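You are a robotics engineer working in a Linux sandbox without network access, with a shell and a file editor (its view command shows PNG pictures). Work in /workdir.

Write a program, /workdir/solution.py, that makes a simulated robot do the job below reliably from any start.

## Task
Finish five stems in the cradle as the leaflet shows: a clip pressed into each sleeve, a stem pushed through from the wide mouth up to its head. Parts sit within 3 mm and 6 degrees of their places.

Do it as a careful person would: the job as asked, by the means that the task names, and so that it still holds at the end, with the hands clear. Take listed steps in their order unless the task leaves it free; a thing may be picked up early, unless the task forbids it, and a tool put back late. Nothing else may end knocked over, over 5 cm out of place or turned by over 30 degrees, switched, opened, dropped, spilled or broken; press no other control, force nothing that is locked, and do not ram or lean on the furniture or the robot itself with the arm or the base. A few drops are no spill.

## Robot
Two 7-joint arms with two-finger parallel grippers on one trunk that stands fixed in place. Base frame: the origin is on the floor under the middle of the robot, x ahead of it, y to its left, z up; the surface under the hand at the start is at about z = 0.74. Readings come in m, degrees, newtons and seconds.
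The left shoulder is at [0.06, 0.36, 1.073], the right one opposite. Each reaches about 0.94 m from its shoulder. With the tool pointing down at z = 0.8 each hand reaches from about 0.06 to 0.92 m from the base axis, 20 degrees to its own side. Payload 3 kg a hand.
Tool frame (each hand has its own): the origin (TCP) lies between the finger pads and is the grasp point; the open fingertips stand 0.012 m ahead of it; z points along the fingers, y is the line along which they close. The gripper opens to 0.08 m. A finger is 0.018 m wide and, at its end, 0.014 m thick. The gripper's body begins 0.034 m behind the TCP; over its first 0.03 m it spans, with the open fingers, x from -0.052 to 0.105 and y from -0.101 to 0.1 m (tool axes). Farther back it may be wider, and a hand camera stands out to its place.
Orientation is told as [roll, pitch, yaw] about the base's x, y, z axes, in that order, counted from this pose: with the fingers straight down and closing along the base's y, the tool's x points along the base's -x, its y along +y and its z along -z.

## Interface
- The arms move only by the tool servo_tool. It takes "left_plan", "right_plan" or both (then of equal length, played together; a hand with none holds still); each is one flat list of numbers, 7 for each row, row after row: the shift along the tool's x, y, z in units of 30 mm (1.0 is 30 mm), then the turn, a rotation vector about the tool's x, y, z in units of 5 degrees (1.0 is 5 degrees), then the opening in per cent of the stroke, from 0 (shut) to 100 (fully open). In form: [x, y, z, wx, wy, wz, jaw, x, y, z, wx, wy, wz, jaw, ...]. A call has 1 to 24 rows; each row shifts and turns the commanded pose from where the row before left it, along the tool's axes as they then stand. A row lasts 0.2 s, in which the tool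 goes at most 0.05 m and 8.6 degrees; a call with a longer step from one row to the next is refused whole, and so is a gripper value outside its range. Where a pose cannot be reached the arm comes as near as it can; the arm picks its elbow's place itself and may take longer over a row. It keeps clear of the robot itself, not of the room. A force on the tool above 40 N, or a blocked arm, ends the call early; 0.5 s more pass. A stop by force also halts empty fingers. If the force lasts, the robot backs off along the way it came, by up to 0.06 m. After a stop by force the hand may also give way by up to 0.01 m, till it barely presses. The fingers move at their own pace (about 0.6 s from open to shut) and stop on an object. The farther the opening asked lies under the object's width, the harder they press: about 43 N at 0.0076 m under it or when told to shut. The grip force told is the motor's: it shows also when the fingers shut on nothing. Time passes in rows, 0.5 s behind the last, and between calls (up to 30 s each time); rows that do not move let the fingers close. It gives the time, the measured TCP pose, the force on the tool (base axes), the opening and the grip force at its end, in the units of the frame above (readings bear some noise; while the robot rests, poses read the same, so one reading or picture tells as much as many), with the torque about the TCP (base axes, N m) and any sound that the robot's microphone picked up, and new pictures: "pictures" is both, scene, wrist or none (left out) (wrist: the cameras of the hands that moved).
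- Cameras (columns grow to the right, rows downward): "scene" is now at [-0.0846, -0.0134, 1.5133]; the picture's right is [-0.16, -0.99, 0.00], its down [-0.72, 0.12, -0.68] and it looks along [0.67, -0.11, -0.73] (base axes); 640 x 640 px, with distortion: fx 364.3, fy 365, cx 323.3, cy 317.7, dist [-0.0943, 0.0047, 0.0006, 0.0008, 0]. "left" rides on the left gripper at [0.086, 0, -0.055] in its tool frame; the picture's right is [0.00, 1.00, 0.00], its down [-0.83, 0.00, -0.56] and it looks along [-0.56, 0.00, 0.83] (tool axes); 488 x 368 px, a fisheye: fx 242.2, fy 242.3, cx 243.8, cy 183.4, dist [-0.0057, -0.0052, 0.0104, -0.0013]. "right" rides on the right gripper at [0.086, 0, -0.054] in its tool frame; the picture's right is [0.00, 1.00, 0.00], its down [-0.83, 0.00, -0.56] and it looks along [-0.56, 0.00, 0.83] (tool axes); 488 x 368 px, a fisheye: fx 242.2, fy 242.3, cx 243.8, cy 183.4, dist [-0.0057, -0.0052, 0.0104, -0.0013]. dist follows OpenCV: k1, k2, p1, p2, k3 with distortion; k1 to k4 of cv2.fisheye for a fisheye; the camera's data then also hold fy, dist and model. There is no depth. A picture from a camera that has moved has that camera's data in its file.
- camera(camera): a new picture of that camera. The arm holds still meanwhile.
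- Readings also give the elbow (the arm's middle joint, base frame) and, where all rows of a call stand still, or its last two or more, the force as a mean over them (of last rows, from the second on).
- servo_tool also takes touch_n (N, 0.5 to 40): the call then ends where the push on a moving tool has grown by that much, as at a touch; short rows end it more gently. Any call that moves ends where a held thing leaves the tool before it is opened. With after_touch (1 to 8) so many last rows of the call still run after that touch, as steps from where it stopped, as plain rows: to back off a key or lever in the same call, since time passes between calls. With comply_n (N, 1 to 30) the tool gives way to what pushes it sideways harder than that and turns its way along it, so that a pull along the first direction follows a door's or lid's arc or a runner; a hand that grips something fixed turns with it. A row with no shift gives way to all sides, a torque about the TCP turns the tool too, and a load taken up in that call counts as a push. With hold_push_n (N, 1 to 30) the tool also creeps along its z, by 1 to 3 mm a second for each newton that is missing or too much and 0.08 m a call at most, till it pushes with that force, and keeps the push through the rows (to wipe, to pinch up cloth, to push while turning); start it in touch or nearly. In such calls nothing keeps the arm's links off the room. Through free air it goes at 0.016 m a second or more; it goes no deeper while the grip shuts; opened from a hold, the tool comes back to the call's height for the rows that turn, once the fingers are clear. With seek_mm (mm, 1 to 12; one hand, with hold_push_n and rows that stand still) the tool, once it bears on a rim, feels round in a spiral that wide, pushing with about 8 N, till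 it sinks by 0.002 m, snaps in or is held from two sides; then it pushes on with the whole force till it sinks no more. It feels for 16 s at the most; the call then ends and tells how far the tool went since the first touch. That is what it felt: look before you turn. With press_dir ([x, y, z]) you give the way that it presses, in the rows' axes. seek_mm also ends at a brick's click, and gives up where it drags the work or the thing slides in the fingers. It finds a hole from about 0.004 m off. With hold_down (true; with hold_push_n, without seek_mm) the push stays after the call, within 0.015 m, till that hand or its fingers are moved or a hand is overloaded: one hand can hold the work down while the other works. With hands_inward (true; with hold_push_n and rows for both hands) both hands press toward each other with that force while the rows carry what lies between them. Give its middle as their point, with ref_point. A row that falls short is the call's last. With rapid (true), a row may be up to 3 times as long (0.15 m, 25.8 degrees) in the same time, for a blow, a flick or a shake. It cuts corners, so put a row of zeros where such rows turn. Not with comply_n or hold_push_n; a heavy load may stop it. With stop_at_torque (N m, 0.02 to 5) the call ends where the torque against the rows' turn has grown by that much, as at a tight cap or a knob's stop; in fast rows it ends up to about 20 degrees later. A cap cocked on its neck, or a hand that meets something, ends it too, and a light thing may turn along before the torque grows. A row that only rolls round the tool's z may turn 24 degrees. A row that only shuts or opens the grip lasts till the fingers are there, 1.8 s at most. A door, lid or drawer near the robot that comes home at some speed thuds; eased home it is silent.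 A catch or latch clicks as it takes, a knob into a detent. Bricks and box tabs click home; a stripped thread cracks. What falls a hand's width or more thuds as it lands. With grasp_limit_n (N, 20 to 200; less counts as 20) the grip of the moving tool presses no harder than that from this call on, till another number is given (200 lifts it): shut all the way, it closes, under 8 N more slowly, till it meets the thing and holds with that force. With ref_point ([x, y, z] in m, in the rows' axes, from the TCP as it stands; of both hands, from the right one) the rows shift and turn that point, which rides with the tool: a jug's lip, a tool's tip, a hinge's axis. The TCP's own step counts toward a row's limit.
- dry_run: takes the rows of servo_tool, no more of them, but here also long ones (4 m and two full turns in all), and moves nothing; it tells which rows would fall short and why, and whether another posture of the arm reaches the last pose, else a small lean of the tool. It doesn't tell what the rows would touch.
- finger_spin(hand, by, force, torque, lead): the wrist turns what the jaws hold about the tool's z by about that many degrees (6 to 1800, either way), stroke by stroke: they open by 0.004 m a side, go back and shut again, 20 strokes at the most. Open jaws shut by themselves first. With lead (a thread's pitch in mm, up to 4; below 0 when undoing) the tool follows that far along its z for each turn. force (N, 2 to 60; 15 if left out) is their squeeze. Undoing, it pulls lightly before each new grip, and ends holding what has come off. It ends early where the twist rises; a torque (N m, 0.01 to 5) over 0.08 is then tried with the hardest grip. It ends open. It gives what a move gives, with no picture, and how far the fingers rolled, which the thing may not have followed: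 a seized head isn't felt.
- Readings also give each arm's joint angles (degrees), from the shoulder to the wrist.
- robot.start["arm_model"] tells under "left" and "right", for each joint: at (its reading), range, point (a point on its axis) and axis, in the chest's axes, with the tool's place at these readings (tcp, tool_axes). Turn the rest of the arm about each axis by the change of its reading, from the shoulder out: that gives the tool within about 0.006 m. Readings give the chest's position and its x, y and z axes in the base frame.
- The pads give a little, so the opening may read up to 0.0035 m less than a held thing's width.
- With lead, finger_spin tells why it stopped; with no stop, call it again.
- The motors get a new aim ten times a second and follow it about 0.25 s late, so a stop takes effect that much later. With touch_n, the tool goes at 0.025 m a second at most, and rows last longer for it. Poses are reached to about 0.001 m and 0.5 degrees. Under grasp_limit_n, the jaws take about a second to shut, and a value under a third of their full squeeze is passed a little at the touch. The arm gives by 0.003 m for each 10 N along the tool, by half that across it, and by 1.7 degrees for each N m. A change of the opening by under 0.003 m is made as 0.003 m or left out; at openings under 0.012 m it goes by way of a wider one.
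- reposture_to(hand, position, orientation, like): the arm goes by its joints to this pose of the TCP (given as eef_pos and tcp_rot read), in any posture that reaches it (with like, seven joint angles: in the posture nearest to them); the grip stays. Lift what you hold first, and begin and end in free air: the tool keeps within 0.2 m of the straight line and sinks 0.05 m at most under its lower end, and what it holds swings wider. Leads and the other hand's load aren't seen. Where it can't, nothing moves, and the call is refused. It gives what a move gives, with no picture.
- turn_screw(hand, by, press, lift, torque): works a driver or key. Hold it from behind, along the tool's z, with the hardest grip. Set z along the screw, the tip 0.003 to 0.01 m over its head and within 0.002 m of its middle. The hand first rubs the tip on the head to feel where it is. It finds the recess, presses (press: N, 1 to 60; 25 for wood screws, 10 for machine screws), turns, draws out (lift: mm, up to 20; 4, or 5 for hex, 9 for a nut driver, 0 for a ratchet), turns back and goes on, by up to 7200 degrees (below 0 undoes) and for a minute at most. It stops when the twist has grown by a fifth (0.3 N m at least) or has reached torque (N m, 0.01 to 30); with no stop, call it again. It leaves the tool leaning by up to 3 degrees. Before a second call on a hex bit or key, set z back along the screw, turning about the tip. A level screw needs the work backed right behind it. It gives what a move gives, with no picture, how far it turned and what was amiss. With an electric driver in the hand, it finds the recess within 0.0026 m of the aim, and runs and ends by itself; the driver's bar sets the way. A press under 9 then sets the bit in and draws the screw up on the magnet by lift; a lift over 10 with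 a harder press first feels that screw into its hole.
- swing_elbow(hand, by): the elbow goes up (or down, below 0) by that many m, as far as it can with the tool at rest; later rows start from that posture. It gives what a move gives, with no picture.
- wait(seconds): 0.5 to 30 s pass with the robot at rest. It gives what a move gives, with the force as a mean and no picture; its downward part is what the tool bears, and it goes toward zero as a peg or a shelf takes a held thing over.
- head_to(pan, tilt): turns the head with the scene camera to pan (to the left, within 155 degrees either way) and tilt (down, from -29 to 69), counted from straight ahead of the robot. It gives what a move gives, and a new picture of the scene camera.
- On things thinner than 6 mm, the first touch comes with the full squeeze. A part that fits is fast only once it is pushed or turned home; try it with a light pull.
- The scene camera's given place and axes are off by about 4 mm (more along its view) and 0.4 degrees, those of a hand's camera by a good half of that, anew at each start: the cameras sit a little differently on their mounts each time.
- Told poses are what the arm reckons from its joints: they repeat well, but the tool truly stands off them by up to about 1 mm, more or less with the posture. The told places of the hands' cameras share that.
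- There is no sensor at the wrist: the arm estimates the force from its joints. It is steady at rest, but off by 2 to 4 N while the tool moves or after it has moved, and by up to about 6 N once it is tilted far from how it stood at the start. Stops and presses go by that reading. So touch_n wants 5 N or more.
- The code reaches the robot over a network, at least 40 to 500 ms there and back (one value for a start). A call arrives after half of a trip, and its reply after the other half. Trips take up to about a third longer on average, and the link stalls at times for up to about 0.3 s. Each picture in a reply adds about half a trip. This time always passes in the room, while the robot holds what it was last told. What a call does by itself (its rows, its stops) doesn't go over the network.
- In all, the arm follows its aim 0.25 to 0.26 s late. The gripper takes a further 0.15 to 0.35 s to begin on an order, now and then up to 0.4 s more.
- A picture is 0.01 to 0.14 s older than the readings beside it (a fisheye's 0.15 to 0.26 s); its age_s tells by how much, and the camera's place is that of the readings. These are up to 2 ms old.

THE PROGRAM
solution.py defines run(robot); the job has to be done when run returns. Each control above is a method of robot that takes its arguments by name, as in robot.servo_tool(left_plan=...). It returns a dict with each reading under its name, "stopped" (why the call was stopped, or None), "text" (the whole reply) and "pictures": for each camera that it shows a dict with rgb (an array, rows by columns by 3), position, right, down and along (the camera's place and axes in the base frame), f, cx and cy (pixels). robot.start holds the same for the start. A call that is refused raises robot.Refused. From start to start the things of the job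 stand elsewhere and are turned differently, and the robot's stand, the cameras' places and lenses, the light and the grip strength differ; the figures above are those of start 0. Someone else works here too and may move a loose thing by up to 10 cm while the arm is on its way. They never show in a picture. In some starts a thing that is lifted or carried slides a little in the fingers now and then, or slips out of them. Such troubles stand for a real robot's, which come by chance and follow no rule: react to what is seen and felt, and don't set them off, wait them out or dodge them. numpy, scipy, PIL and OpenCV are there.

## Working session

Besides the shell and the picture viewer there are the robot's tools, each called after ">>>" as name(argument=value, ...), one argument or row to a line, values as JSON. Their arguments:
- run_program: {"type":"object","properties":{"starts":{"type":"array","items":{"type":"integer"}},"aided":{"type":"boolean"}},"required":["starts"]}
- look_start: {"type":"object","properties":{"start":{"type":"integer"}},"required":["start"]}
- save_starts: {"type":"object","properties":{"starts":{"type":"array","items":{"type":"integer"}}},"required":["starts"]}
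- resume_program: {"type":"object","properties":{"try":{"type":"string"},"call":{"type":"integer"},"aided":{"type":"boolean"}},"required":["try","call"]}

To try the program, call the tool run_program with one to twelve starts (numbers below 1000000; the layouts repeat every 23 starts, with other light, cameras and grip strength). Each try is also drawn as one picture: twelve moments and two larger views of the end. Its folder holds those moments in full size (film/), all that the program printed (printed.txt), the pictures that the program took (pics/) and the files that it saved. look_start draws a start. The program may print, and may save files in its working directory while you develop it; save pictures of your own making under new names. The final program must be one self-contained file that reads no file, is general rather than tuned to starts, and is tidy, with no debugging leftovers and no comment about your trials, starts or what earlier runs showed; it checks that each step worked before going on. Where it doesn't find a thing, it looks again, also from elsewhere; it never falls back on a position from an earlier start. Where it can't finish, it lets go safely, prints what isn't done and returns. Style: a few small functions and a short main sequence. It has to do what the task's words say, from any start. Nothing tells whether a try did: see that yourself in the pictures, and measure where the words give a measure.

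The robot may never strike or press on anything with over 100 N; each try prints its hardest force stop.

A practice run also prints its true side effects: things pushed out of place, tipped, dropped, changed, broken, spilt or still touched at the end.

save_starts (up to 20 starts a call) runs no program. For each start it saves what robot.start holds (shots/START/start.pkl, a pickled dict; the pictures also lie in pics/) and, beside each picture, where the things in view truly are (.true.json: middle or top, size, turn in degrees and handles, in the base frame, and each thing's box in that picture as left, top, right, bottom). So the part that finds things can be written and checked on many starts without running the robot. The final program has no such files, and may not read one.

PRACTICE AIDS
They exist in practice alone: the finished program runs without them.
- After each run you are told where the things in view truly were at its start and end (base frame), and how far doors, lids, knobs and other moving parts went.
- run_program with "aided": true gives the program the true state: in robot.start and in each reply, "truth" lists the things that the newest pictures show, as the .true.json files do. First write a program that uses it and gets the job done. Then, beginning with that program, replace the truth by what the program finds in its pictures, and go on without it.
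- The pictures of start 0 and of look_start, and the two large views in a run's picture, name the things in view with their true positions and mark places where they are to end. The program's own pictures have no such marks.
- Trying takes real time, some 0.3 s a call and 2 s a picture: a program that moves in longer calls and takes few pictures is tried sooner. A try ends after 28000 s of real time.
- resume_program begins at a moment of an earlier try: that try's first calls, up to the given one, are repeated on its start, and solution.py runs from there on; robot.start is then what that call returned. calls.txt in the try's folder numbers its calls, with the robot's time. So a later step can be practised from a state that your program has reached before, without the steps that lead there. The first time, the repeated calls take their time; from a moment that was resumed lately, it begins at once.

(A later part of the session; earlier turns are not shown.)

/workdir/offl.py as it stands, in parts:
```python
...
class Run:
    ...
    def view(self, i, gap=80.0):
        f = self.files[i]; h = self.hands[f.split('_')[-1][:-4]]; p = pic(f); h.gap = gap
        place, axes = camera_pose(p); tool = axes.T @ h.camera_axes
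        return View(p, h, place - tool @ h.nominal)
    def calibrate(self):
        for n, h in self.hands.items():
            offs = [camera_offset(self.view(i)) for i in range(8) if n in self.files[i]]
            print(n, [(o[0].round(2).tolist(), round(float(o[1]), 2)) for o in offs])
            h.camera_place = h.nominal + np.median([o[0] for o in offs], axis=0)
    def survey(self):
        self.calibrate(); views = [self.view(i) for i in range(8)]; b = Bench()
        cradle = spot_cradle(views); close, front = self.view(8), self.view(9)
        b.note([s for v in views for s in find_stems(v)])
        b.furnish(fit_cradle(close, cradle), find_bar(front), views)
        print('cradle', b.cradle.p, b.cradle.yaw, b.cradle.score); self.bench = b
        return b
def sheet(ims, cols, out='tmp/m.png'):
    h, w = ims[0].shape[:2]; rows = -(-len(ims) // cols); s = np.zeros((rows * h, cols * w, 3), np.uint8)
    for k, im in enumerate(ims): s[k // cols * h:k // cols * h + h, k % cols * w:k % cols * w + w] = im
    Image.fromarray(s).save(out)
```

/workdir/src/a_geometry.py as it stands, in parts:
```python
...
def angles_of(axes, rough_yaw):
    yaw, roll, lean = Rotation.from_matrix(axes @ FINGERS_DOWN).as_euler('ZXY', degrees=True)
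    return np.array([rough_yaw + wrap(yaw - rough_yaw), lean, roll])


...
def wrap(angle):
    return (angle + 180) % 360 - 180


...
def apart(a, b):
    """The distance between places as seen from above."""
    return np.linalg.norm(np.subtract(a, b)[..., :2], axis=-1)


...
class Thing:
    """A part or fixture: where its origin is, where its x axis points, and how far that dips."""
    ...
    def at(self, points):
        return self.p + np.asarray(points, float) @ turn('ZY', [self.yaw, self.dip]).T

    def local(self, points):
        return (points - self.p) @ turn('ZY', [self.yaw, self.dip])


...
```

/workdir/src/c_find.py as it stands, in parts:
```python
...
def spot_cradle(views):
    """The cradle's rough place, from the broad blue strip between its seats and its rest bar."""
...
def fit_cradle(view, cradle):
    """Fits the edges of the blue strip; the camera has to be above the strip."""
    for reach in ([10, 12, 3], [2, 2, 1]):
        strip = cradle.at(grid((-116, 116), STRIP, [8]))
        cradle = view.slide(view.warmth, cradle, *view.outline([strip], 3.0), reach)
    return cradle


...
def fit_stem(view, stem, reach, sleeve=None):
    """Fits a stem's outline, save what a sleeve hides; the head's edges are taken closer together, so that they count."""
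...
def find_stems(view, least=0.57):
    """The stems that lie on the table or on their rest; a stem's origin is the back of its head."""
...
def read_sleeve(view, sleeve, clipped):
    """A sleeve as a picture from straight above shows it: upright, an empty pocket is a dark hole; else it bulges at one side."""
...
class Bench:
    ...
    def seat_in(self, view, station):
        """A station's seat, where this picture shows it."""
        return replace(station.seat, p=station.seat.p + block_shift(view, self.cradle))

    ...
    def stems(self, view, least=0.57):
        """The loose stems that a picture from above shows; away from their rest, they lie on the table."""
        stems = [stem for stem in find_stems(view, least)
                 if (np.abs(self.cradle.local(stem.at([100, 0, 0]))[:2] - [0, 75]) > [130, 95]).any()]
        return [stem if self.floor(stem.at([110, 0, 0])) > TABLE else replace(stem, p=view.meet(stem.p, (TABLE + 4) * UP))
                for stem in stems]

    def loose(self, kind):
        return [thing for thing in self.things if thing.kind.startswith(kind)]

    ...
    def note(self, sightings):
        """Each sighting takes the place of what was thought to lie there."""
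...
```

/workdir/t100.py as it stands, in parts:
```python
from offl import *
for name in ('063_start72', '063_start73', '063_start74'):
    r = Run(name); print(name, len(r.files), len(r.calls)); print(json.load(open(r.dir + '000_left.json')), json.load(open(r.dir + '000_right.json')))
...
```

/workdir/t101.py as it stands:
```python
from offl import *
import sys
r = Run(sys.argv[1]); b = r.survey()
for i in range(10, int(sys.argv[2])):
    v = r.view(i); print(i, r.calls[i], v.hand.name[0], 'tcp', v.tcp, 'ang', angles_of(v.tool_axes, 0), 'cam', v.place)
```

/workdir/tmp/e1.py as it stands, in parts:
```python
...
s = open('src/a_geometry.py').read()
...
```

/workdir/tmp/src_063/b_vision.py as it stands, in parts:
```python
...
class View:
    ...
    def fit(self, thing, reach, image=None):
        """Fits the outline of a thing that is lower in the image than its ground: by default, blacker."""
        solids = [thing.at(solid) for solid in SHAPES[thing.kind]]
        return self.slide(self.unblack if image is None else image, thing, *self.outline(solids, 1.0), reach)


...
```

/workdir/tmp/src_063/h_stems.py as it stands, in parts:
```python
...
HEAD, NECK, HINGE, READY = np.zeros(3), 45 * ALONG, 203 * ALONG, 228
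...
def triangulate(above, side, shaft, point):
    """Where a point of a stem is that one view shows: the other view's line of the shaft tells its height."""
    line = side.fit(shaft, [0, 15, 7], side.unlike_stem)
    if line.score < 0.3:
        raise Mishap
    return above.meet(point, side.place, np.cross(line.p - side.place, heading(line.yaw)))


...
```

```bash
cd /workdir && python t101.py 063_start72 101 | tail -66
```

```text
35 249 l tcp [679.4  36.1 816.4] ang [-179.9   20.4    0.1] cam [739.2  37.7 899.4]
36 262 l tcp [799.5  33.4 823.2] ang [-179.9   20.5    0.1] cam [859.2  35.  906.2]
37 265 l tcp [755.3  33.1 822.8] ang [-179.9   20.5    0.1] cam [815.   34.7 905.8]
38 268 l tcp [710.   33.3 823.1] ang [-180.    20.5    0.1] cam [769.7  34.8 906.1]
39 271 l tcp [665.2  32.5 823. ] ang [-180.    20.5    0.1] cam [724.9  34.1 906. ]
40 274 l tcp [620.4  32.7 822.4] ang [-179.9   20.5    0.1] cam [680.1  34.3 905.4]
41 278 r tcp [ 613.5 -157.   874.4] ang [135.   20.2  -0. ] cam [ 656.8 -199.7  954.8]
42 282 r tcp [671.5 -53.2 792.8] ang [89.9 40.1 -0.1] cam [671.6 -83.  889.1]
43 296 r tcp [ 723.2 -164.   871.2] ang [ 0.1 20.1 -0.2] cam [ 662.3 -164.3  951.5]
44 300 r tcp [ 624.3 -288.6  790.2] ang [-90.1  49.8   0. ] cam [ 623.9 -275.5  890.1]
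45 317 r tcp [ 731.4 -128.4  871.8] ang [ 0.1 20.1 -0.4] cam [ 670.5 -128.3  952.1]
46 321 r tcp [ 632.6 -254.9  789.4] ang [-90.2  49.5  -0.2] cam [ 632.6 -241.3  889.3]
47 336 r tcp [ 739.3 -113.3  877.3] ang [-15.2  20.   -0.3] cam [680.3 -97.3 957.4]
48 340 r tcp [ 641.1 -221.3  788.7] ang [-90.1  49.9   0.1] cam [ 640.6 -208.3  888.7]
49 356 r tcp [756.5 -68.4 885.9] ang [ 0.2 10.1 -0.2] cam [682.5 -68.9 954.3]
50 360 r tcp [ 653.  -191.2  790.5] ang [-89.9  49.7   0.1] cam [ 652.4 -177.9  890.4]
51 380 r tcp [ 765.6 -362.7  866.8] ang [ 0.1 19.9 -0.3] cam [ 704.4 -362.8  946.8]
52 384 r tcp [ 690.9 -496.5  780.4] ang [-89.8  49.5   0. ] cam [ 690.4 -482.8  880.3]
53 399 r tcp [ 765.8 -362.7  866.7] ang [ 0.1 19.8 -0.3] cam [ 704.5 -362.8  946.6]
54 403 r tcp [ 690.5 -495.8  780. ] ang [-89.6  49.7   0.2] cam [ 689.6 -482.4  879.9]
55 422 r tcp [ 770.2 -363.1  867.5] ang [ 0.3 19.7 -0.2] cam [ 708.7 -363.5  947.3]
56 426 r tcp [ 693.5 -498.9  779.5] ang [-89.7  49.6   0.3] cam [ 692.5 -485.4  879.4]
57 441 r tcp [ 765.6 -364.3  862.8] ang [ 0.2 19.9 -0.7] cam [ 704.4 -364.   942.9]
58 445 r tcp [ 688.3 -240.   777.8] ang [90.4 50.4 -0.2] cam [ 688.4 -252.2  877.9]
59 460 r tcp [ 766.8 -367.1  868.3] ang [ 0.1 19.8 -0.3] cam [ 705.5 -367.3  948.2]
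60 464 r tcp [ 689.  -496.   779.1] ang [-89.7  49.7   0.3] cam [ 688.  -482.7  879. ]
61 481 r tcp [ 761.7 -369.   864.2] ang [ 0.1 19.6 -0.4] cam [ 700.1 -369.   943.9]
62 485 r tcp [ 689.5 -496.8  779.3] ang [-89.7  49.5   0.4] cam [ 688.2 -483.1  879.2]
63 505 r tcp [ 766.8 -363.   865.3] ang [ 0.3 19.5 -0.2] cam [ 705.  -363.5  944.9]
64 509 r tcp [ 722.  -501.   779.6] ang [-74.8  49.3   0.2] cam [ 717.7 -487.7  879.4]
65 526 r tcp [ 765.2 -363.   864.8] ang [ 0.3 19.5 -0.7] cam [ 703.5 -362.7  944.4]
66 530 r tcp [ 690.5 -496.3  779.5] ang [-89.4  49.6   0.2] cam [ 689.6 -482.8  879.4]
67 546 r tcp [ 768.2 -369.8  866.1] ang [ 0.4 19.4 -0.3] cam [ 706.3 -370.3  945.6]
68 550 r tcp [ 689.3 -496.7  779.1] ang [-89.8  49.3   0.5] cam [ 688.  -482.7  878.9]
69 565 r tcp [ 767.2 -364.8  865.2] ang [ 0.  19.8  0.1] cam [ 705.9 -365.4  945.2]
70 569 r tcp [ 689.9 -495.6  779.3] ang [-89.8  50.    0.3] cam [ 688.8 -482.9  879.3]
71 588 r tcp [ 766.9 -369.1  864.7] ang [ 0.2 19.8  0.3] cam [ 705.6 -370.   944.7]
72 592 r tcp [ 689.9 -495.4  778.7] ang [-90.1  50.    0.1] cam [ 689.4 -482.5  878.7]
73 607 r tcp [ 768.7 -369.2  866. ] ang [ 0.2 19.6 -0.2] cam [ 707.1 -369.6  945.7]
74 611 r tcp [ 689.4 -495.5  778. ] ang [-89.7  50.    0.3] cam [ 688.3 -482.7  878. ]
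75 627 r tcp [ 763.2 -366.3  867.5] ang [-0.  19.7  0.1] cam [ 701.8 -366.9  947.4]
76 631 r tcp [ 689.6 -495.1  778.4] ang [-89.9  49.8   0.5] cam [ 688.3 -482.   878.3]
77 646 r tcp [ 765.3 -369.4  863.2] ang [ 0.3 19.6 -0.2] cam [ 703.7 -369.8  942.9]
78 650 r tcp [ 688.4 -238.4  778. ] ang [90.2 49.9 -0.3] cam [ 688.3 -251.4  878. ]
79 666 r tcp [ 766.7 -366.8  860.7] ang [ 0.2 19.4  0.1] cam [ 704.8 -367.6  940.2]
80 670 r tcp [ 688.1 -496.   776.9] ang [-89.9  50.    0.5] cam [ 686.7 -483.2  876.9]
81 686 r tcp [ 770.2 -367.9  863.1] ang [ 0.2 20.  -0.1] cam [ 709.1 -368.4  943.2]
82 690 r tcp [ 689.4 -495.9  779.9] ang [-90.   49.9   0.2] cam [ 688.7 -483.   879.9]
83 706 r tcp [ 766.7 -365.4  866.7] ang [-0.1 19.8  0.1] cam [ 705.4 -365.8  946.6]
84 710 r tcp [ 689.1 -495.8  779.9] ang [-90.   49.9   0.4] cam [ 687.9 -482.8  879.9]
85 727 r tcp [ 764.7 -367.4  864.7] ang [-0.  19.8 -0.1] cam [ 703.3 -367.6  944.6]
86 731 r tcp [ 690.  -495.4  779.8] ang [-90.1  49.6   0.3] cam [ 689.1 -481.9  879.7]
87 749 r tcp [ 766.8 -366.5  867. ] ang [ 0.1 19.7 -0.1] cam [ 705.3 -366.9  946.8]
88 753 r tcp [ 688.6 -495.8  779.5] ang [-90.   49.5   0.5] cam [ 687.4 -482.2  879.4]
89 771 r tcp [ 766.8 -368.3  865.4] ang [-0.3 19.5 -0.5] cam [ 705.  -367.7  945. ]
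90 775 r tcp [ 687.7 -496.   779.8] ang [-90.1  49.5   0.5] cam [ 686.4 -482.4  879.7]
91 793 r tcp [ 765.7 -364.3  865.9] ang [-0.1 19.4 -0.4] cam [ 703.9 -364.1  945.4]
92 797 r tcp [ 689.2 -495.6  779.2] ang [-90.   49.9  -0. ] cam [ 688.9 -482.6  879.2]
93 812 r tcp [ 770.4 -363.1  867.6] ang [-0.1 20.  -0.1] cam [ 709.4 -363.2  947.8]
94 816 r tcp [ 689.4 -238.1  779.6] ang [90.  50.1  0.1] cam [ 689.9 -250.8  879.6]
95 833 r tcp [ 765.2 -369.   863.8] ang [-0.  19.8  0.1] cam [ 703.9 -369.6  943.8]
96 837 r tcp [ 689.7 -494.6  778.6] ang [-90.   49.8  -0. ] cam [ 689.3 -481.5  878.5]
97 852 r tcp [ 765.6 -366.1  867.1] ang [ 0.  19.9 -0.1] cam [ 704.4 -366.3  947.1]
98 856 r tcp [ 690.1 -496.3  778.5] ang [-90.   50.2   0.2] cam [ 689.4 -483.8  878.5]
99 870 r tcp [ 764.5 -365.8  866.1] ang [-0.1 19.9 -0.1] cam [ 703.4 -365.9  946.2]
100 874 r tcp [ 689.8 -495.5  777.7] ang [-89.9  49.9   0.2] cam [ 689.1 -482.5  877.7]
```

```bash
cd /workdir && cat > t102.py <<'EOF'
from offl import *
r = Run('063_start72'); b = r.survey()
for i in [41,43,45,47] + list(range(49, 101, 2)):
    above, side = r.view(i), r.view(i + 1)
    seen = b.stems(above, 0.55) if i > 50 else find_stems(above)
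    stem = min(seen, key=lambda s: apart(s.at(NECK), above.place))
    p0 = stem.p.copy()
    line = side.fit(Thing('shaft', stem.at([88, 0, 0]), stem.yaw), [0, 15, 7], side.unlike_stem)
    stem.p = triangulate(above, side, Thing('shaft', stem.at([88, 0, 0]), stem.yaw), stem.p)
    s2 = fit_stem(side, fit_stem(side, stem, [14, 0, 0]), [2, 2, 1])
    print(i, p0, '%.1f s%.2f' % (stem.yaw, stem.score), 'line', line.p, '%.1f %.2f' % (line.yaw, line.score), 'tri', stem.p, 'side', s2.p, '%.2f' % s2.score)
sheet([r.view(i).picture['rgb'] for i in (53, 54, 57, 58)], 2)
EOF
python t102.py
```

```text
left [([-1.11, -1.49, -1.87], 0.67), ([-0.95, -1.32, -2.0], 0.67), ([-1.02, -1.37, -1.89], 0.71), ([-0.76, -1.39, -1.92], 0.65)]
right [([-1.18, -0.43, -0.41], 0.7), ([-1.18, -0.36, -0.46], 0.76), ([-1.18, -0.43, -0.41], 0.78), ([-1.11, -0.43, -0.46], 0.51)]
cradle [771.   34.2 740. ] -0.044592367853425685 0.38080877
41 [ 614.  -187.4  755. ] -14.7 s0.75 line [ 699.1 -209.8  755. ] -14.5 0.76 tri [ 614.1 -187.4  755.4] side [ 614.3 -187.5  755.4] 0.65
43 [ 620.2 -156.7  755. ] -12.6 s0.76 line [ 706.2 -175.4  755. ] -12.4 0.78 tri [ 620.2 -156.7  755.2] side [ 619.9 -156.6  755.2] 0.58
45 [ 627.1 -123.5  755. ] -11.7 s0.76 line [ 713.3 -140.8  755. ] -11.3 0.79 tri [ 627.  -123.5  754.8] side [ 627.  -123.2  754.8] 0.60
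47 [633.6 -90.  755. ] -10.6 s0.77 line [ 720.2 -105.9  755. ] -10.3 0.80 tri [633.6 -90.  754.7] side [633.9 -89.8 754.7] 0.59
49 [640.7 -58.6 755. ] -8.6 s0.76 line [727.7 -71.7 755. ] -8.6 0.72 tri [640.7 -58.6 755. ] side [640.1 -58.5 755. ] 0.55
51 [ 660.  -367.4  744. ] 0.2 s0.76 line [ 748.  -367.2  744. ] -0.2 0.78 tri [ 660.1 -367.4  744.5] side [ 660.7 -367.5  744.5] 0.59
53 [ 660.5 -367.1  744. ] 0.1 s0.76 line [ 748.5 -366.8  744. ] -0.1 0.78 tri [ 660.7 -367.1  744.5] side [ 660.8 -367.   744.5] 0.59
55 [ 661.2 -370.6  744. ] 1.2 s0.75 line [ 749.1 -368.8  744. ] 1.0 0.77 tri [ 661.2 -370.6  744.4] side [ 661.  -370.7  744.4] 0.56
57 [ 660.4 -367.5  744. ] 0.1 s0.75 line [ 748.4 -366.9  744. ] 0.3 0.78 tri [ 660.4 -367.5  743.8] side [ 661.7 -367.8  743.8] 0.71
59 [ 658.4 -367.   744. ] 0.2 s0.76 line [ 746.4 -366.4  744. ] -0.2 0.77 tri [ 658.6 -367.   745. ] side [ 658.8 -367.3  745. ] 0.56
61 [ 660.6 -367.2  744. ] -0.1 s0.77 line [ 748.6 -367.4  744. ] -0.3 0.79 tri [ 660.6 -367.2  744.3] side [ 661.2 -367.   744.3] 0.60
63 [ 686.6 -372.8  744. ] 1.4 s0.77 line [ 774.6 -370.5  744. ] 1.3 0.78 tri [ 686.7 -372.8  744.4] side [ 686.1 -372.5  744.4] 0.57
65 [ 660.4 -367.2  744. ] 0.0 s0.76 line [ 748.4 -366.7  744. ] -0.2 0.78 tri [ 660.6 -367.2  744.9] side [ 660.8 -367.4  744.9] 0.56
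67 [ 659.1 -367.7  744. ] 0.3 s0.76 line [ 747.1 -367.1  744. ] 0.1 0.77 tri [ 659.2 -367.8  744.7] side [ 659.9 -367.7  744.7] 0.61
69 [ 659.5 -366.9  744. ] 0.1 s0.75 line [ 747.5 -367.1  744. ] -0.2 0.79 tri [ 659.5 -366.9  744.1] side [ 659.9 -367.1  744.1] 0.57
71 [ 660.2 -367.1  744. ] 0.1 s0.76 line [ 748.2 -366.9  744. ] -0.1 0.79 tri [ 660.3 -367.1  744.4] side [ 660.4 -367.1  744.4] 0.59
73 [ 659.6 -367.3  744. ] 0.0 s0.76 line [ 747.6 -366.7  744. ] 0.0 0.78 tri [ 659.7 -367.3  744.6] side [ 660.1 -367.3  744.6] 0.59
75 [ 659.9 -366.4  744. ] 0.1 s0.77 line [ 747.9 -365.9  744. ] -0.2 0.77 tri [ 660.1 -366.4  745. ] side [ 660.4 -366.6  745. ] 0.55
77 [ 659.8 -366.8  744. ] -0.3 s0.76 line [ 747.8 -366.7  744. ] -0.0 0.79 tri [ 659.8 -366.8  743.7] side [ 660.8 -367.1  743.7] 0.71
79 [ 659.1 -367.2  744. ] -0.0 s0.75 line [ 747.1 -367.5  744. ] -0.2 0.78 tri [ 659.1 -367.2  744.1] side [ 659.8 -367.2  744.1] 0.55
81 [ 659.7 -367.3  744. ] 0.0 s0.76 line [ 747.7 -367.   744. ] -0.2 0.79 tri [ 659.9 -367.3  744.6] side [ 659.9 -367.4  744.6] 0.58
83 [ 660.8 -366.5  744. ] -0.5 s0.77 line [ 748.8 -367.   744. ] -0.6 0.79 tri [ 661.  -366.5  744.6] side [ 661.1 -366.3  744.6] 0.58
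85 [ 660.6 -366.6  744. ] 0.1 s0.76 line [ 748.6 -366.5  744. ] -0.2 0.78 tri [ 660.7 -366.6  744.6] side [ 660.8 -366.7  744.6] 0.60
87 [ 659.4 -366.9  744. ] 0.2 s0.77 line [ 747.4 -366.7  744. ] -0.0 0.78 tri [ 659.5 -366.9  744.2] side [ 660.1 -367.1  744.2] 0.58
89 [ 660.2 -367.2  744. ] -0.3 s0.75 line [ 748.2 -367.6  744. ] -0.5 0.78 tri [ 660.4 -367.2  744.5] side [ 660.9 -367.3  744.5] 0.58
91 [ 659.2 -367.7  744. ] -0.1 s0.76 line [ 747.2 -367.6  744. ] -0.4 0.79 tri [ 659.4 -367.7  744.8] side [ 659.9 -367.9  744.8] 0.56
93 [ 660.4 -367.2  744. ] 0.1 s0.77 line [ 748.4 -366.1  744. ] 0.3 0.77 tri [ 660.2 -367.2  743.2] side [ 661.8 -367.5  743.2] 0.71
95 [ 659.4 -367.   744. ] 0.2 s0.76 line [ 747.4 -366.6  744. ] 0.1 0.80 tri [ 659.5 -367.   744.5] side [ 659.4 -367.1  744.5] 0.54
97 [ 661.1 -367.9  744. ] -0.1 s0.75 line [ 749.1 -368.   744. ] -0.4 0.79 tri [ 661.2 -367.9  744.5] side [ 661.5 -367.7  744.5] 0.60
99 [ 660.8 -367.   744. ] 0.0 s0.76 line [ 748.8 -366.7  744. ] -0.4 0.77 tri [ 661. -367.  745.] side [ 660.7 -367.3  745. ] 0.57
```

View /workdir/tmp/m.png

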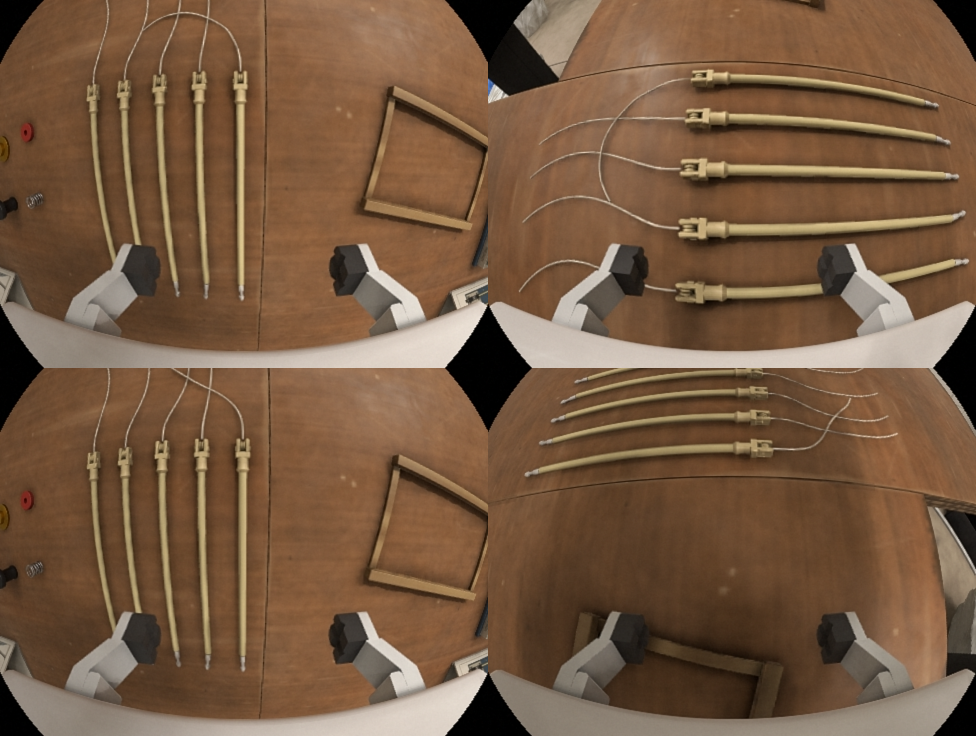

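```bash
cd /workdir && cat > t103.py <<'EOF'
from offl import *
r = Run('063_start72'); b = r.survey()
def show(tag): print(tag, [(s.p.round().tolist(), round(s.yaw), round(float(s.score), 2)) for s in b.loose('stem')])
show('survey')
for i in list(range(10)) + list(range(36, 41)):
    v = r.view(i); ss = b.stems(v); b.note(ss)
    if ss: print(i, [(s.p.round().tolist(), round(s.yaw), round(float(s.score), 2)) for s in ss])
show('later')
for i in (41, 43, 45, 47, 49, 51, 53):
    v = r.view(i); ss = b.stems(v, 0.55)
    print(i, [(s.p.round().tolist(), round(s.yaw), round(float(s.score), 2)) for s in ss])
EOF
python t103.py
```

```text
left [([-1.11, -1.49, -1.87], 0.67), ([-0.95, -1.32, -2.0], 0.67), ([-1.02, -1.37, -1.89], 0.71), ([-0.76, -1.39, -1.92], 0.65)]
right [([-1.18, -0.43, -0.41], 0.7), ([-1.18, -0.36, -0.46], 0.76), ([-1.18, -0.43, -0.41], 0.78), ([-1.11, -0.43, -0.46], 0.51)]
cradle [771.   34.2 740. ] -0.044592367853425685 0.38080877
survey [([614.0, -189.0, 755.0], -14, 0.67), ([620.0, -157.0, 755.0], -12, 0.67), ([627.0, -124.0, 755.0], -11, 0.68), ([635.0, -89.0, 755.0], -11, 0.75), ([642.0, -58.0, 755.0], -9, 0.81)]
0 [([614.0, -188.0, 755.0], -15, 0.66), ([621.0, -157.0, 755.0], -12, 0.6), ([635.0, -90.0, 755.0], -11, 0.61), ([627.0, -123.0, 755.0], -12, 0.6)]
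2 [([634.0, -90.0, 755.0], -11, 0.64), ([627.0, -124.0, 755.0], -11, 0.68), ([620.0, -157.0, 755.0], -12, 0.67), ([614.0, -189.0, 755.0], -14, 0.67)]
3 [([642.0, -58.0, 755.0], -9, 0.81), ([635.0, -89.0, 755.0], -11, 0.75)]
8 [([641.0, -57.0, 755.0], -9, 0.61)]
39 [([635.0, -89.0, 755.0], -11, 0.57), ([627.0, -124.0, 755.0], -12, 0.58)]
40 [([641.0, -58.0, 755.0], -9, 0.58)]
later [([614.0, -189.0, 755.0], -14, 0.67), ([620.0, -157.0, 755.0], -12, 0.67), ([635.0, -89.0, 755.0], -11, 0.57), ([627.0, -124.0, 755.0], -12, 0.58), ([641.0, -58.0, 755.0], -9, 0.58)]
41 [([614.0, -187.0, 755.0], -15, 0.75), ([621.0, -156.0, 755.0], -13, 0.73), ([634.0, -89.0, 755.0], -11, 0.64), ([627.0, -122.0, 755.0], -12, 0.69)]
43 [([620.0, -157.0, 755.0], -13, 0.76), ([635.0, -90.0, 755.0], -11, 0.65), ([628.0, -123.0, 755.0], -12, 0.73), ([641.0, -58.0, 755.0], -8, 0.62), ([612.0, -13.0, 755.0], 89, 0.55)]
45 [([641.0, -58.0, 755.0], -9, 0.67), ([634.0, -90.0, 755.0], -11, 0.73), ([627.0, -123.0, 755.0], -12, 0.76)]
47 [([641.0, -58.0, 755.0], -9, 0.72), ([634.0, -90.0, 755.0], -11, 0.77)]
49 [([641.0, -59.0, 755.0], -9, 0.76), ([613.0, -9.0, 755.0], 90, 0.65)]
51 [([660.0, -437.0, 744.0], 0, 0.63), ([660.0, -367.0, 744.0], 0, 0.76), ([660.0, -401.0, 744.0], 0, 0.7), ([661.0, -472.0, 744.0], 0, 0.66), ([660.0, -508.0, 744.0], 1, 0.65)]
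53 [([660.0, -437.0, 744.0], 0, 0.63), ([661.0, -367.0, 744.0], 0, 0.76), ([661.0, -401.0, 744.0], 0, 0.69), ([661.0, -472.0, 744.0], 0, 0.65), ([660.0, -508.0, 744.0], 0, 0.66)]
```

```bash
cd /workdir && cat > t104.py <<'EOF'
from offl import *
r = Run('063_start73'); b = r.survey()
for i, k in [(13,2),(14,2),(15,2),(16,2),(17,2),(18,2),(19,2),(22,0),(23,0),(26,1),(27,1),(30,2),(31,2),(34,3),(35,3),(36,3),(37,3),(38,3),(39,0),(40,1),(41,2),(42,3),(43,3),(44,3),(45,3),(46,3),(47,3),(48,3),(52,3),(53,3),(89,4),(90,4)]:
    v = r.view(i, 80 if i in (17,18,19,38,39,40,41,42,43,48,52,53) else 15 if i in (13,22,26,30,34,44,89) else 28); st = b.stations[k]; seat = b.seat_in(v, st)
    sl, rv = [v.fit(replace(seat, yaw=seat.yaw + flip), [8, 5, 6]) for flip in (0, 180)]
    print(i, k, v.hand.name[0], 'seat', seat.p, 'sleeve', sl.p, 'loc', seat.local(sl.p), '%.1f s%.2f rev %.2f' % (wrap(sl.yaw - seat.yaw), sl.score, rv.score), read_sleeve(v, sl, False).kind)
sheet([r.view(i).picture['rgb'] for i in (34, 35, 37, 42)], 2)
EOF
python t104.py
```

```text
left [([-2.42, 3.12, 3.25], 0.62), ([-2.29, 3.22, 3.33], 0.76), ([-2.36, 3.17, 3.38], 0.76), ([-2.13, 3.17, 3.4], 0.58)]
right [([-1.78, -0.22, 0.13], 0.74), ([-1.81, -0.17, 0.18], 0.77), ([-1.75, -0.17, 0.18], 0.83), ([-1.53, -0.17, 0.33], 0.51)]
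cradle [773.1 -67.6 740. ] -0.1566890590983121 0.4036139
13 2 l seat [773.1 -69.3 775.5] sleeve [774.4 -70.3 775.5] loc [-1.  -1.3  0. ] -0.5 s0.11 rev 0.11 sleeve on its right
14 2 l seat [773.1 -69.4 775.5] sleeve [769.9 -67.6 775.5] loc [1.8 3.2 0. ] 1.3 s0.50 rev 0.35 sleeve
15 2 l seat [773.1 -69.4 775.5] sleeve [769.3 -68.5 775.5] loc [0.8 3.8 0. ] 0.4 s0.49 rev 0.39 sleeve
16 2 l seat [773.1 -69.6 775.5] sleeve [770.  -67.6 775.5] loc [2.  3.1 0. ] 0.6 s0.51 rev 0.41 sleeve
17 2 l seat [773.1 -69.3 775.5] sleeve [771.2 -67.9 775.5] loc [1.5 1.9 0. ] 0.2 s0.60 rev 0.42 sleeve
18 2 l seat [773.1 -69.2 775.5] sleeve [771.3 -67.7 775.5] loc [1.5 1.8 0. ] 0.2 s0.60 rev 0.42 sleeve
19 2 l seat [773.1 -69.1 775.5] sleeve [769.2 -67.8 775.5] loc [1.3 3.9 0. ] 0.2 s0.66 rev 0.53 sleeve
22 0 r seat [863.1 -67.8 775.5] sleeve [868.4 -69.4 775.5] loc [-1.6 -5.3  0. ] 1.5 s0.08 rev 0.12 sleeve on its right
23 0 r seat [863.1 -67.9 775.5] sleeve [859.6 -67.  775.5] loc [0.9 3.5 0. ] 1.1 s0.56 rev 0.42 sleeve
26 1 r seat [818.1 -67.9 775.5] sleeve [819.5 -77.2 775.5] loc [-9.2 -1.4  0. ] -6.2 s0.07 rev 0.13 sleeve on its left
27 1 r seat [818.1 -68.1 775.5] sleeve [815.1 -67.5 775.5] loc [0.5 3.  0. ] 1.2 s0.56 rev 0.38 sleeve
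30 2 l seat [773.1 -69.  775.5] sleeve [778.5 -70.1 775.5] loc [-1.1 -5.4  0. ] 5.5 s0.08 rev 0.08 sleeve on its right
31 2 l seat [773.1 -69.  775.5] sleeve [770.3 -69.9 775.5] loc [-0.9  2.8  0. ] 1.2 s0.51 rev 0.37 sleeve
34 3 l seat [728.1 -69.3 775.5] sleeve [724.9 -78.7 775.5] loc [-9.4  3.2  0. ] -0.4 s0.07 rev 0.04 sleeve
35 3 l seat [728.1 -69.1 775.5] sleeve [725.1 -70.9 775.5] loc [-1.8  3.   0. ] 1.1 s0.47 rev 0.37 sleeve
36 3 l seat [728.1 -69.5 775.5] sleeve [725.  -68.1 775.5] loc [1.4 3.1 0. ] 0.8 s0.48 rev 0.40 sleeve
37 3 l seat [728.1 -69.3 775.5] sleeve [725.2 -68.1 775.5] loc [1.2 2.9 0. ] 0.6 s0.48 rev 0.34 sleeve
38 3 l seat [728.1 -69.3 775.5] sleeve [726.5 -68.7 775.5] loc [0.6 1.6 0. ] 0.0 s0.62 rev 0.44 sleeve
39 0 l seat [863.1 -69.  775.5] sleeve [862.1 -68.  775.5] loc [1. 1. 0.] 0.3 s0.59 rev 0.39 sleeve
40 1 l seat [818.1 -69.3 775.5] sleeve [816.5 -68.7 775.5] loc [0.5 1.6 0. ] 0.2 s0.57 rev 0.38 sleeve
41 2 l seat [773.1 -69.3 775.5] sleeve [771.7 -70.6 775.5] loc [-1.4  1.3  0. ] 1.5 s0.55 rev 0.35 sleeve
42 3 l seat [728.1 -69.4 775.5] sleeve [726.2 -68.8 775.5] loc [0.6 1.9 0. ] 0.0 s0.61 rev 0.41 sleeve
43 3 l seat [728.1 -68.9 775.5] sleeve [724.6 -68.5 775.5] loc [0.4 3.5 0. ] 0.0 s0.69 rev 0.53 sleeve
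44 3 l seat [728.1 -69.3 775.5] sleeve [725.2 -63.2 775.5] loc [6.  2.9 0. ] -0.8 s0.06 rev 0.06 sleeve on its left
45 3 l seat [728.1 -69.5 775.5] sleeve [724.8 -68.4 775.5] loc [1.1 3.3 0. ] 1.0 s0.48 rev 0.40 sleeve
46 3 l seat [728.1 -69.4 775.5] sleeve [724.8 -68.4 775.5] loc [1.  3.3 0. ] 1.1 s0.47 rev 0.41 sleeve
47 3 l seat [728.1 -69.4 775.5] sleeve [724.7 -68.7 775.5] loc [0.7 3.4 0. ] 1.0 s0.49 rev 0.36 sleeve
48 3 l seat [728.1 -69.2 775.5] sleeve [726.2 -68.8 775.5] loc [0.3 1.9 0. ] 0.0 s0.60 rev 0.41 sleeve
52 3 l seat [728.1 -69.3 775.5] sleeve [726.  -69.1 775.5] loc [0.2 2.1 0. ] 0.2 s0.61 rev 0.41 sleeve
53 3 l seat [728.1 -68.9 775.5] sleeve [724.3 -68.7 775.5] loc [0.2 3.8 0. ] 0.2 s0.66 rev 0.53 sleeve
89 4 l seat [683.1 -69.3 775.5] sleeve [684.  -70.5 775.5] loc [-1.2 -0.9  0. ] 0.3 s0.08 rev 0.04 sleeve on its right
90 4 l seat [683.1 -69.4 775.5] sleeve [679.7 -67.3 775.5] loc [2.  3.4 0. ] 1.2 s0.48 rev 0.40 sleeve
```

View /workdir/tmp/m.png

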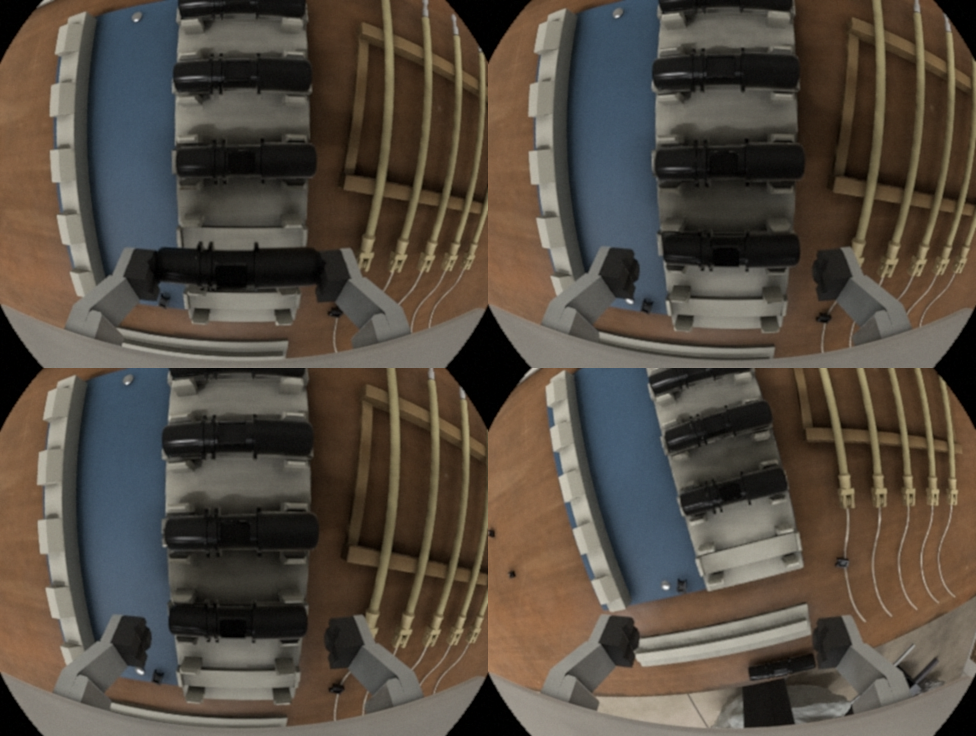

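```bash
cd /workdir && cat > t105.py <<'EOF'
from offl import *
import sys, io, contextlib
from multiprocessing import Pool
def one(name):
    try:
        r = Run(name)
        with contextlib.redirect_stdout(io.StringIO()): r.calibrate()
        views = [r.view(i) for i in range(8)]; c0 = spot_cradle(views); close = r.view(8)
        c = fit_cradle(close, c0)
        others = []
        for i in (2, 3, 6, 7, 9):
            v = r.view(i); f = fit_cradle(v, c); others.append('%.1f(%.2f)' % (f.p[0] - 770, f.score))
        return f"{name} {close.hand.name[0]} {angles_of(close.tool_axes, 0).round()} cam {close.place.round()} x {c.p[0] - 770:.1f} y {(c.p[1] - 34 + 25) % 50 - 25:.1f} yaw {c.yaw:.2f} s{c.score:.2f} off {(close.hand.camera_place - close.hand.nominal).round(1)} | " + ' '.join(others)
    except Exception as e: return f'{name} {e!r}'
names = sorted(os.path.basename(d) for d in glob.glob('runs/063_*') + glob.glob('runs/061_*'))
with Pool(4) as p: print('\n'.join(p.map(one, names)))
EOF
nproc; time python t105.py
```

```text
2
061_start46 l [-135.   20.   -0.] cam [770.   7. 939.] x -0.1 y -0.6 yaw -0.16 s0.40 off [ 3.2  0.6 -1.6] | 1.2(0.30) -1.2(0.29) 0.2(0.46) -1.6(0.44) -1.8(0.46)
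061_start47 l [-120.   20.   -0.] cam [771.  59. 940.] x -0.4 y 1.1 yaw -0.07 s0.37 off [-1.1  0.1  1.2] | 1.4(0.40) -0.7(0.40) 0.3(0.38) -1.8(0.35) -2.5(0.42)
061_start50 l [-135.   20.   -0.] cam [770.   9. 939.] x 0.5 y 0.6 yaw 0.00 s0.38 off [ 0.9 -0.  -0. ] | 1.5(0.30) -0.5(0.30) 1.9(0.42) -0.7(0.40) -1.8(0.44)
061_start51 l [-120.   20.    0.] cam [769. 106. 939.] x -0.7 y -0.5 yaw 0.00 s0.43 off [ 0.4  1.5 -1.2] | 1.4(0.43) -0.4(0.44) -0.5(0.33) -2.2(0.37) -3.4(0.48)
061_start53 l [-120.   20.   -0.] cam [770.  59. 939.] x 0.1 y -0.3 yaw -0.27 s0.40 off [ 1.1  0.9 -2.2] | -0.7(0.39) -2.5(0.40) 0.1(0.40) -1.5(0.37) -2.5(0.45)
061_start54 l [-135.   20.    0.] cam [769.   8. 939.] x 0.4 y 0.0 yaw -0.03 s0.43 off [ 0.7 -0.6  0.9] | 1.1(0.32) -0.8(0.31) 1.1(0.47) -1.8(0.45) -2.6(0.48)
061_start55 l [75. 20.  0.] cam [770. 104. 941.] x -1.3 y -1.9 yaw -0.38 s0.43 off [ 1.3  0.3 -1.2] | 2.2(0.41) -0.1(0.42) -0.7(0.45) -2.7(0.49) -2.9(0.43)
061_start56 l [-135.   20.    0.] cam [771.   5. 939.] x 1.0 y -1.4 yaw 0.22 s0.42 off [-2.  -1.9  0.3] | -0.6(0.30) -2.4(0.30) 2.6(0.45) 0.3(0.45) -1.6(0.48)
061_start60 l [-120.   20.   -0.] cam [770.  57. 939.] x -0.4 y -0.4 yaw -0.00 s0.45 off [ 1.  -0.3 -0.2] | 1.5(0.39) -0.3(0.41) 0.1(0.46) -1.5(0.42) -2.9(0.50)
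061_start61 l [-120.   20.   -0.] cam [769. 157. 939.] x -1.1 y -1.1 yaw -0.16 s0.41 off [-2.9  0.9  6.6] | 0.9(0.42) -2.1(0.46) -0.8(0.42) -2.1(0.42) -3.9(0.48)
061_start62 l [75. 20. -0.] cam [770. 105. 940.] x -0.4 y -2.0 yaw -0.07 s0.41 off [-4.3  0.7  1.9] | 0.2(0.41) -1.3(0.43) 0.2(0.45) -1.8(0.48) -2.4(0.42)
061_start63 l [-120.   20.   -0.] cam [769. 107. 938.] x -0.3 y 0.0 yaw -0.04 s0.41 off [-0.6 -0.8  0.7] | 0.8(0.44) -0.9(0.44) -0.3(0.32) -2.0(0.38) -3.2(0.48)
063_start64 l [-120.   20.   -0.] cam [770. 106. 938.] x 0.9 y -0.3 yaw -0.40 s0.41 off [-1.6 -2.  -0.4] | -0.1(0.44) -1.7(0.44) 0.7(0.32) -0.6(0.36) -1.8(0.47)
063_start65 l [-120.   20.   -0.] cam [770. 106. 939.] x 0.3 y -0.4 yaw 0.16 s0.40 off [-0.3 -2.4 -0.3] | 1.3(0.41) -0.9(0.43) 1.1(0.32) -0.6(0.37) -2.8(0.48)
063_start66 l [-120.   20.    0.] cam [769. 159. 940.] x 0.5 y 0.5 yaw -0.11 s0.41 off [-3.4 -1.   7.8] | 2.2(0.46) -0.6(0.45) 0.7(0.41) -1.3(0.42) -2.4(0.46)
063_start67 l [-120.   20.   -0.] cam [770. 106. 939.] x 0.0 y 0.2 yaw 0.11 s0.40 off [ 1.9 -0.5 -1.4] | 0.7(0.45) -1.4(0.45) 0.3(0.31) -1.5(0.36) -3.4(0.47)
063_start68 l [-120.   20.   -0.] cam [771. 158. 938.] x 0.0 y -1.5 yaw -0.11 s0.42 off [ 1.2  2.2 -0.3] | 1.0(0.43) -1.6(0.46) 0.3(0.43) -1.3(0.45) -2.5(0.47)
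063_start69 l [-120.   20.   -0.] cam [771.  10. 938.] x 0.8 y 0.4 yaw -0.16 s0.44 off [-0.7  2.5  0.5] | 1.0(0.31) -1.1(0.30) 1.1(0.49) -1.0(0.45) -1.9(0.48)
063_start70 l [-120.   20.   -0.] cam [769.  57. 939.] x -0.6 y -0.8 yaw 0.04 s0.45 off [-0.9  1.4  1.2] | -0.1(0.39) -2.2(0.39) 0.3(0.43) -1.5(0.41) -2.8(0.52)
063_start71 l [75. 20.  0.] cam [770. 155. 939.] x -0.2 y -1.5 yaw -0.12 s0.43 off [ 0.2  0.4 -4.5] | 2.2(0.44) -0.0(0.47) 0.3(0.44) -1.5(0.49) -2.0(0.44)
063_start72 l [-120.   20.    0.] cam [770. 106. 939.] x 1.0 y 0.2 yaw -0.04 s0.38 off [-1.  -1.4 -1.9] | 1.2(0.44) -1.0(0.46) 1.4(0.30) -0.4(0.34) -2.0(0.45)
063_start73 l [-120.   20.    0.] cam [771.   7. 939.] x 3.1 y -1.6 yaw -0.16 s0.40 off [-2.3  3.2  3.4] | 1.9(0.31) -0.0(0.32) 3.5(0.45) 1.6(0.38) -0.7(0.46)
063_start74 l [75. 20.  0.] cam [772. 105. 939.] x 0.9 y -2.0 yaw 0.07 s0.43 off [-0.4  1.3 -0.6] | 1.4(0.43) -0.6(0.44) 1.8(0.48) -0.5(0.50) -1.4(0.45)
063_start75 l [-120.   20.    0.] cam [769. 108. 939.] x -0.2 y 0.6 yaw -0.22 s0.38 off [ 4.5  2.  -4.3] | 1.7(0.44) -0.7(0.44) -0.2(0.31) -2.1(0.35) -3.3(0.42)
real	0m29.889s
user	0m53.910s
sys	0m4.116s
```

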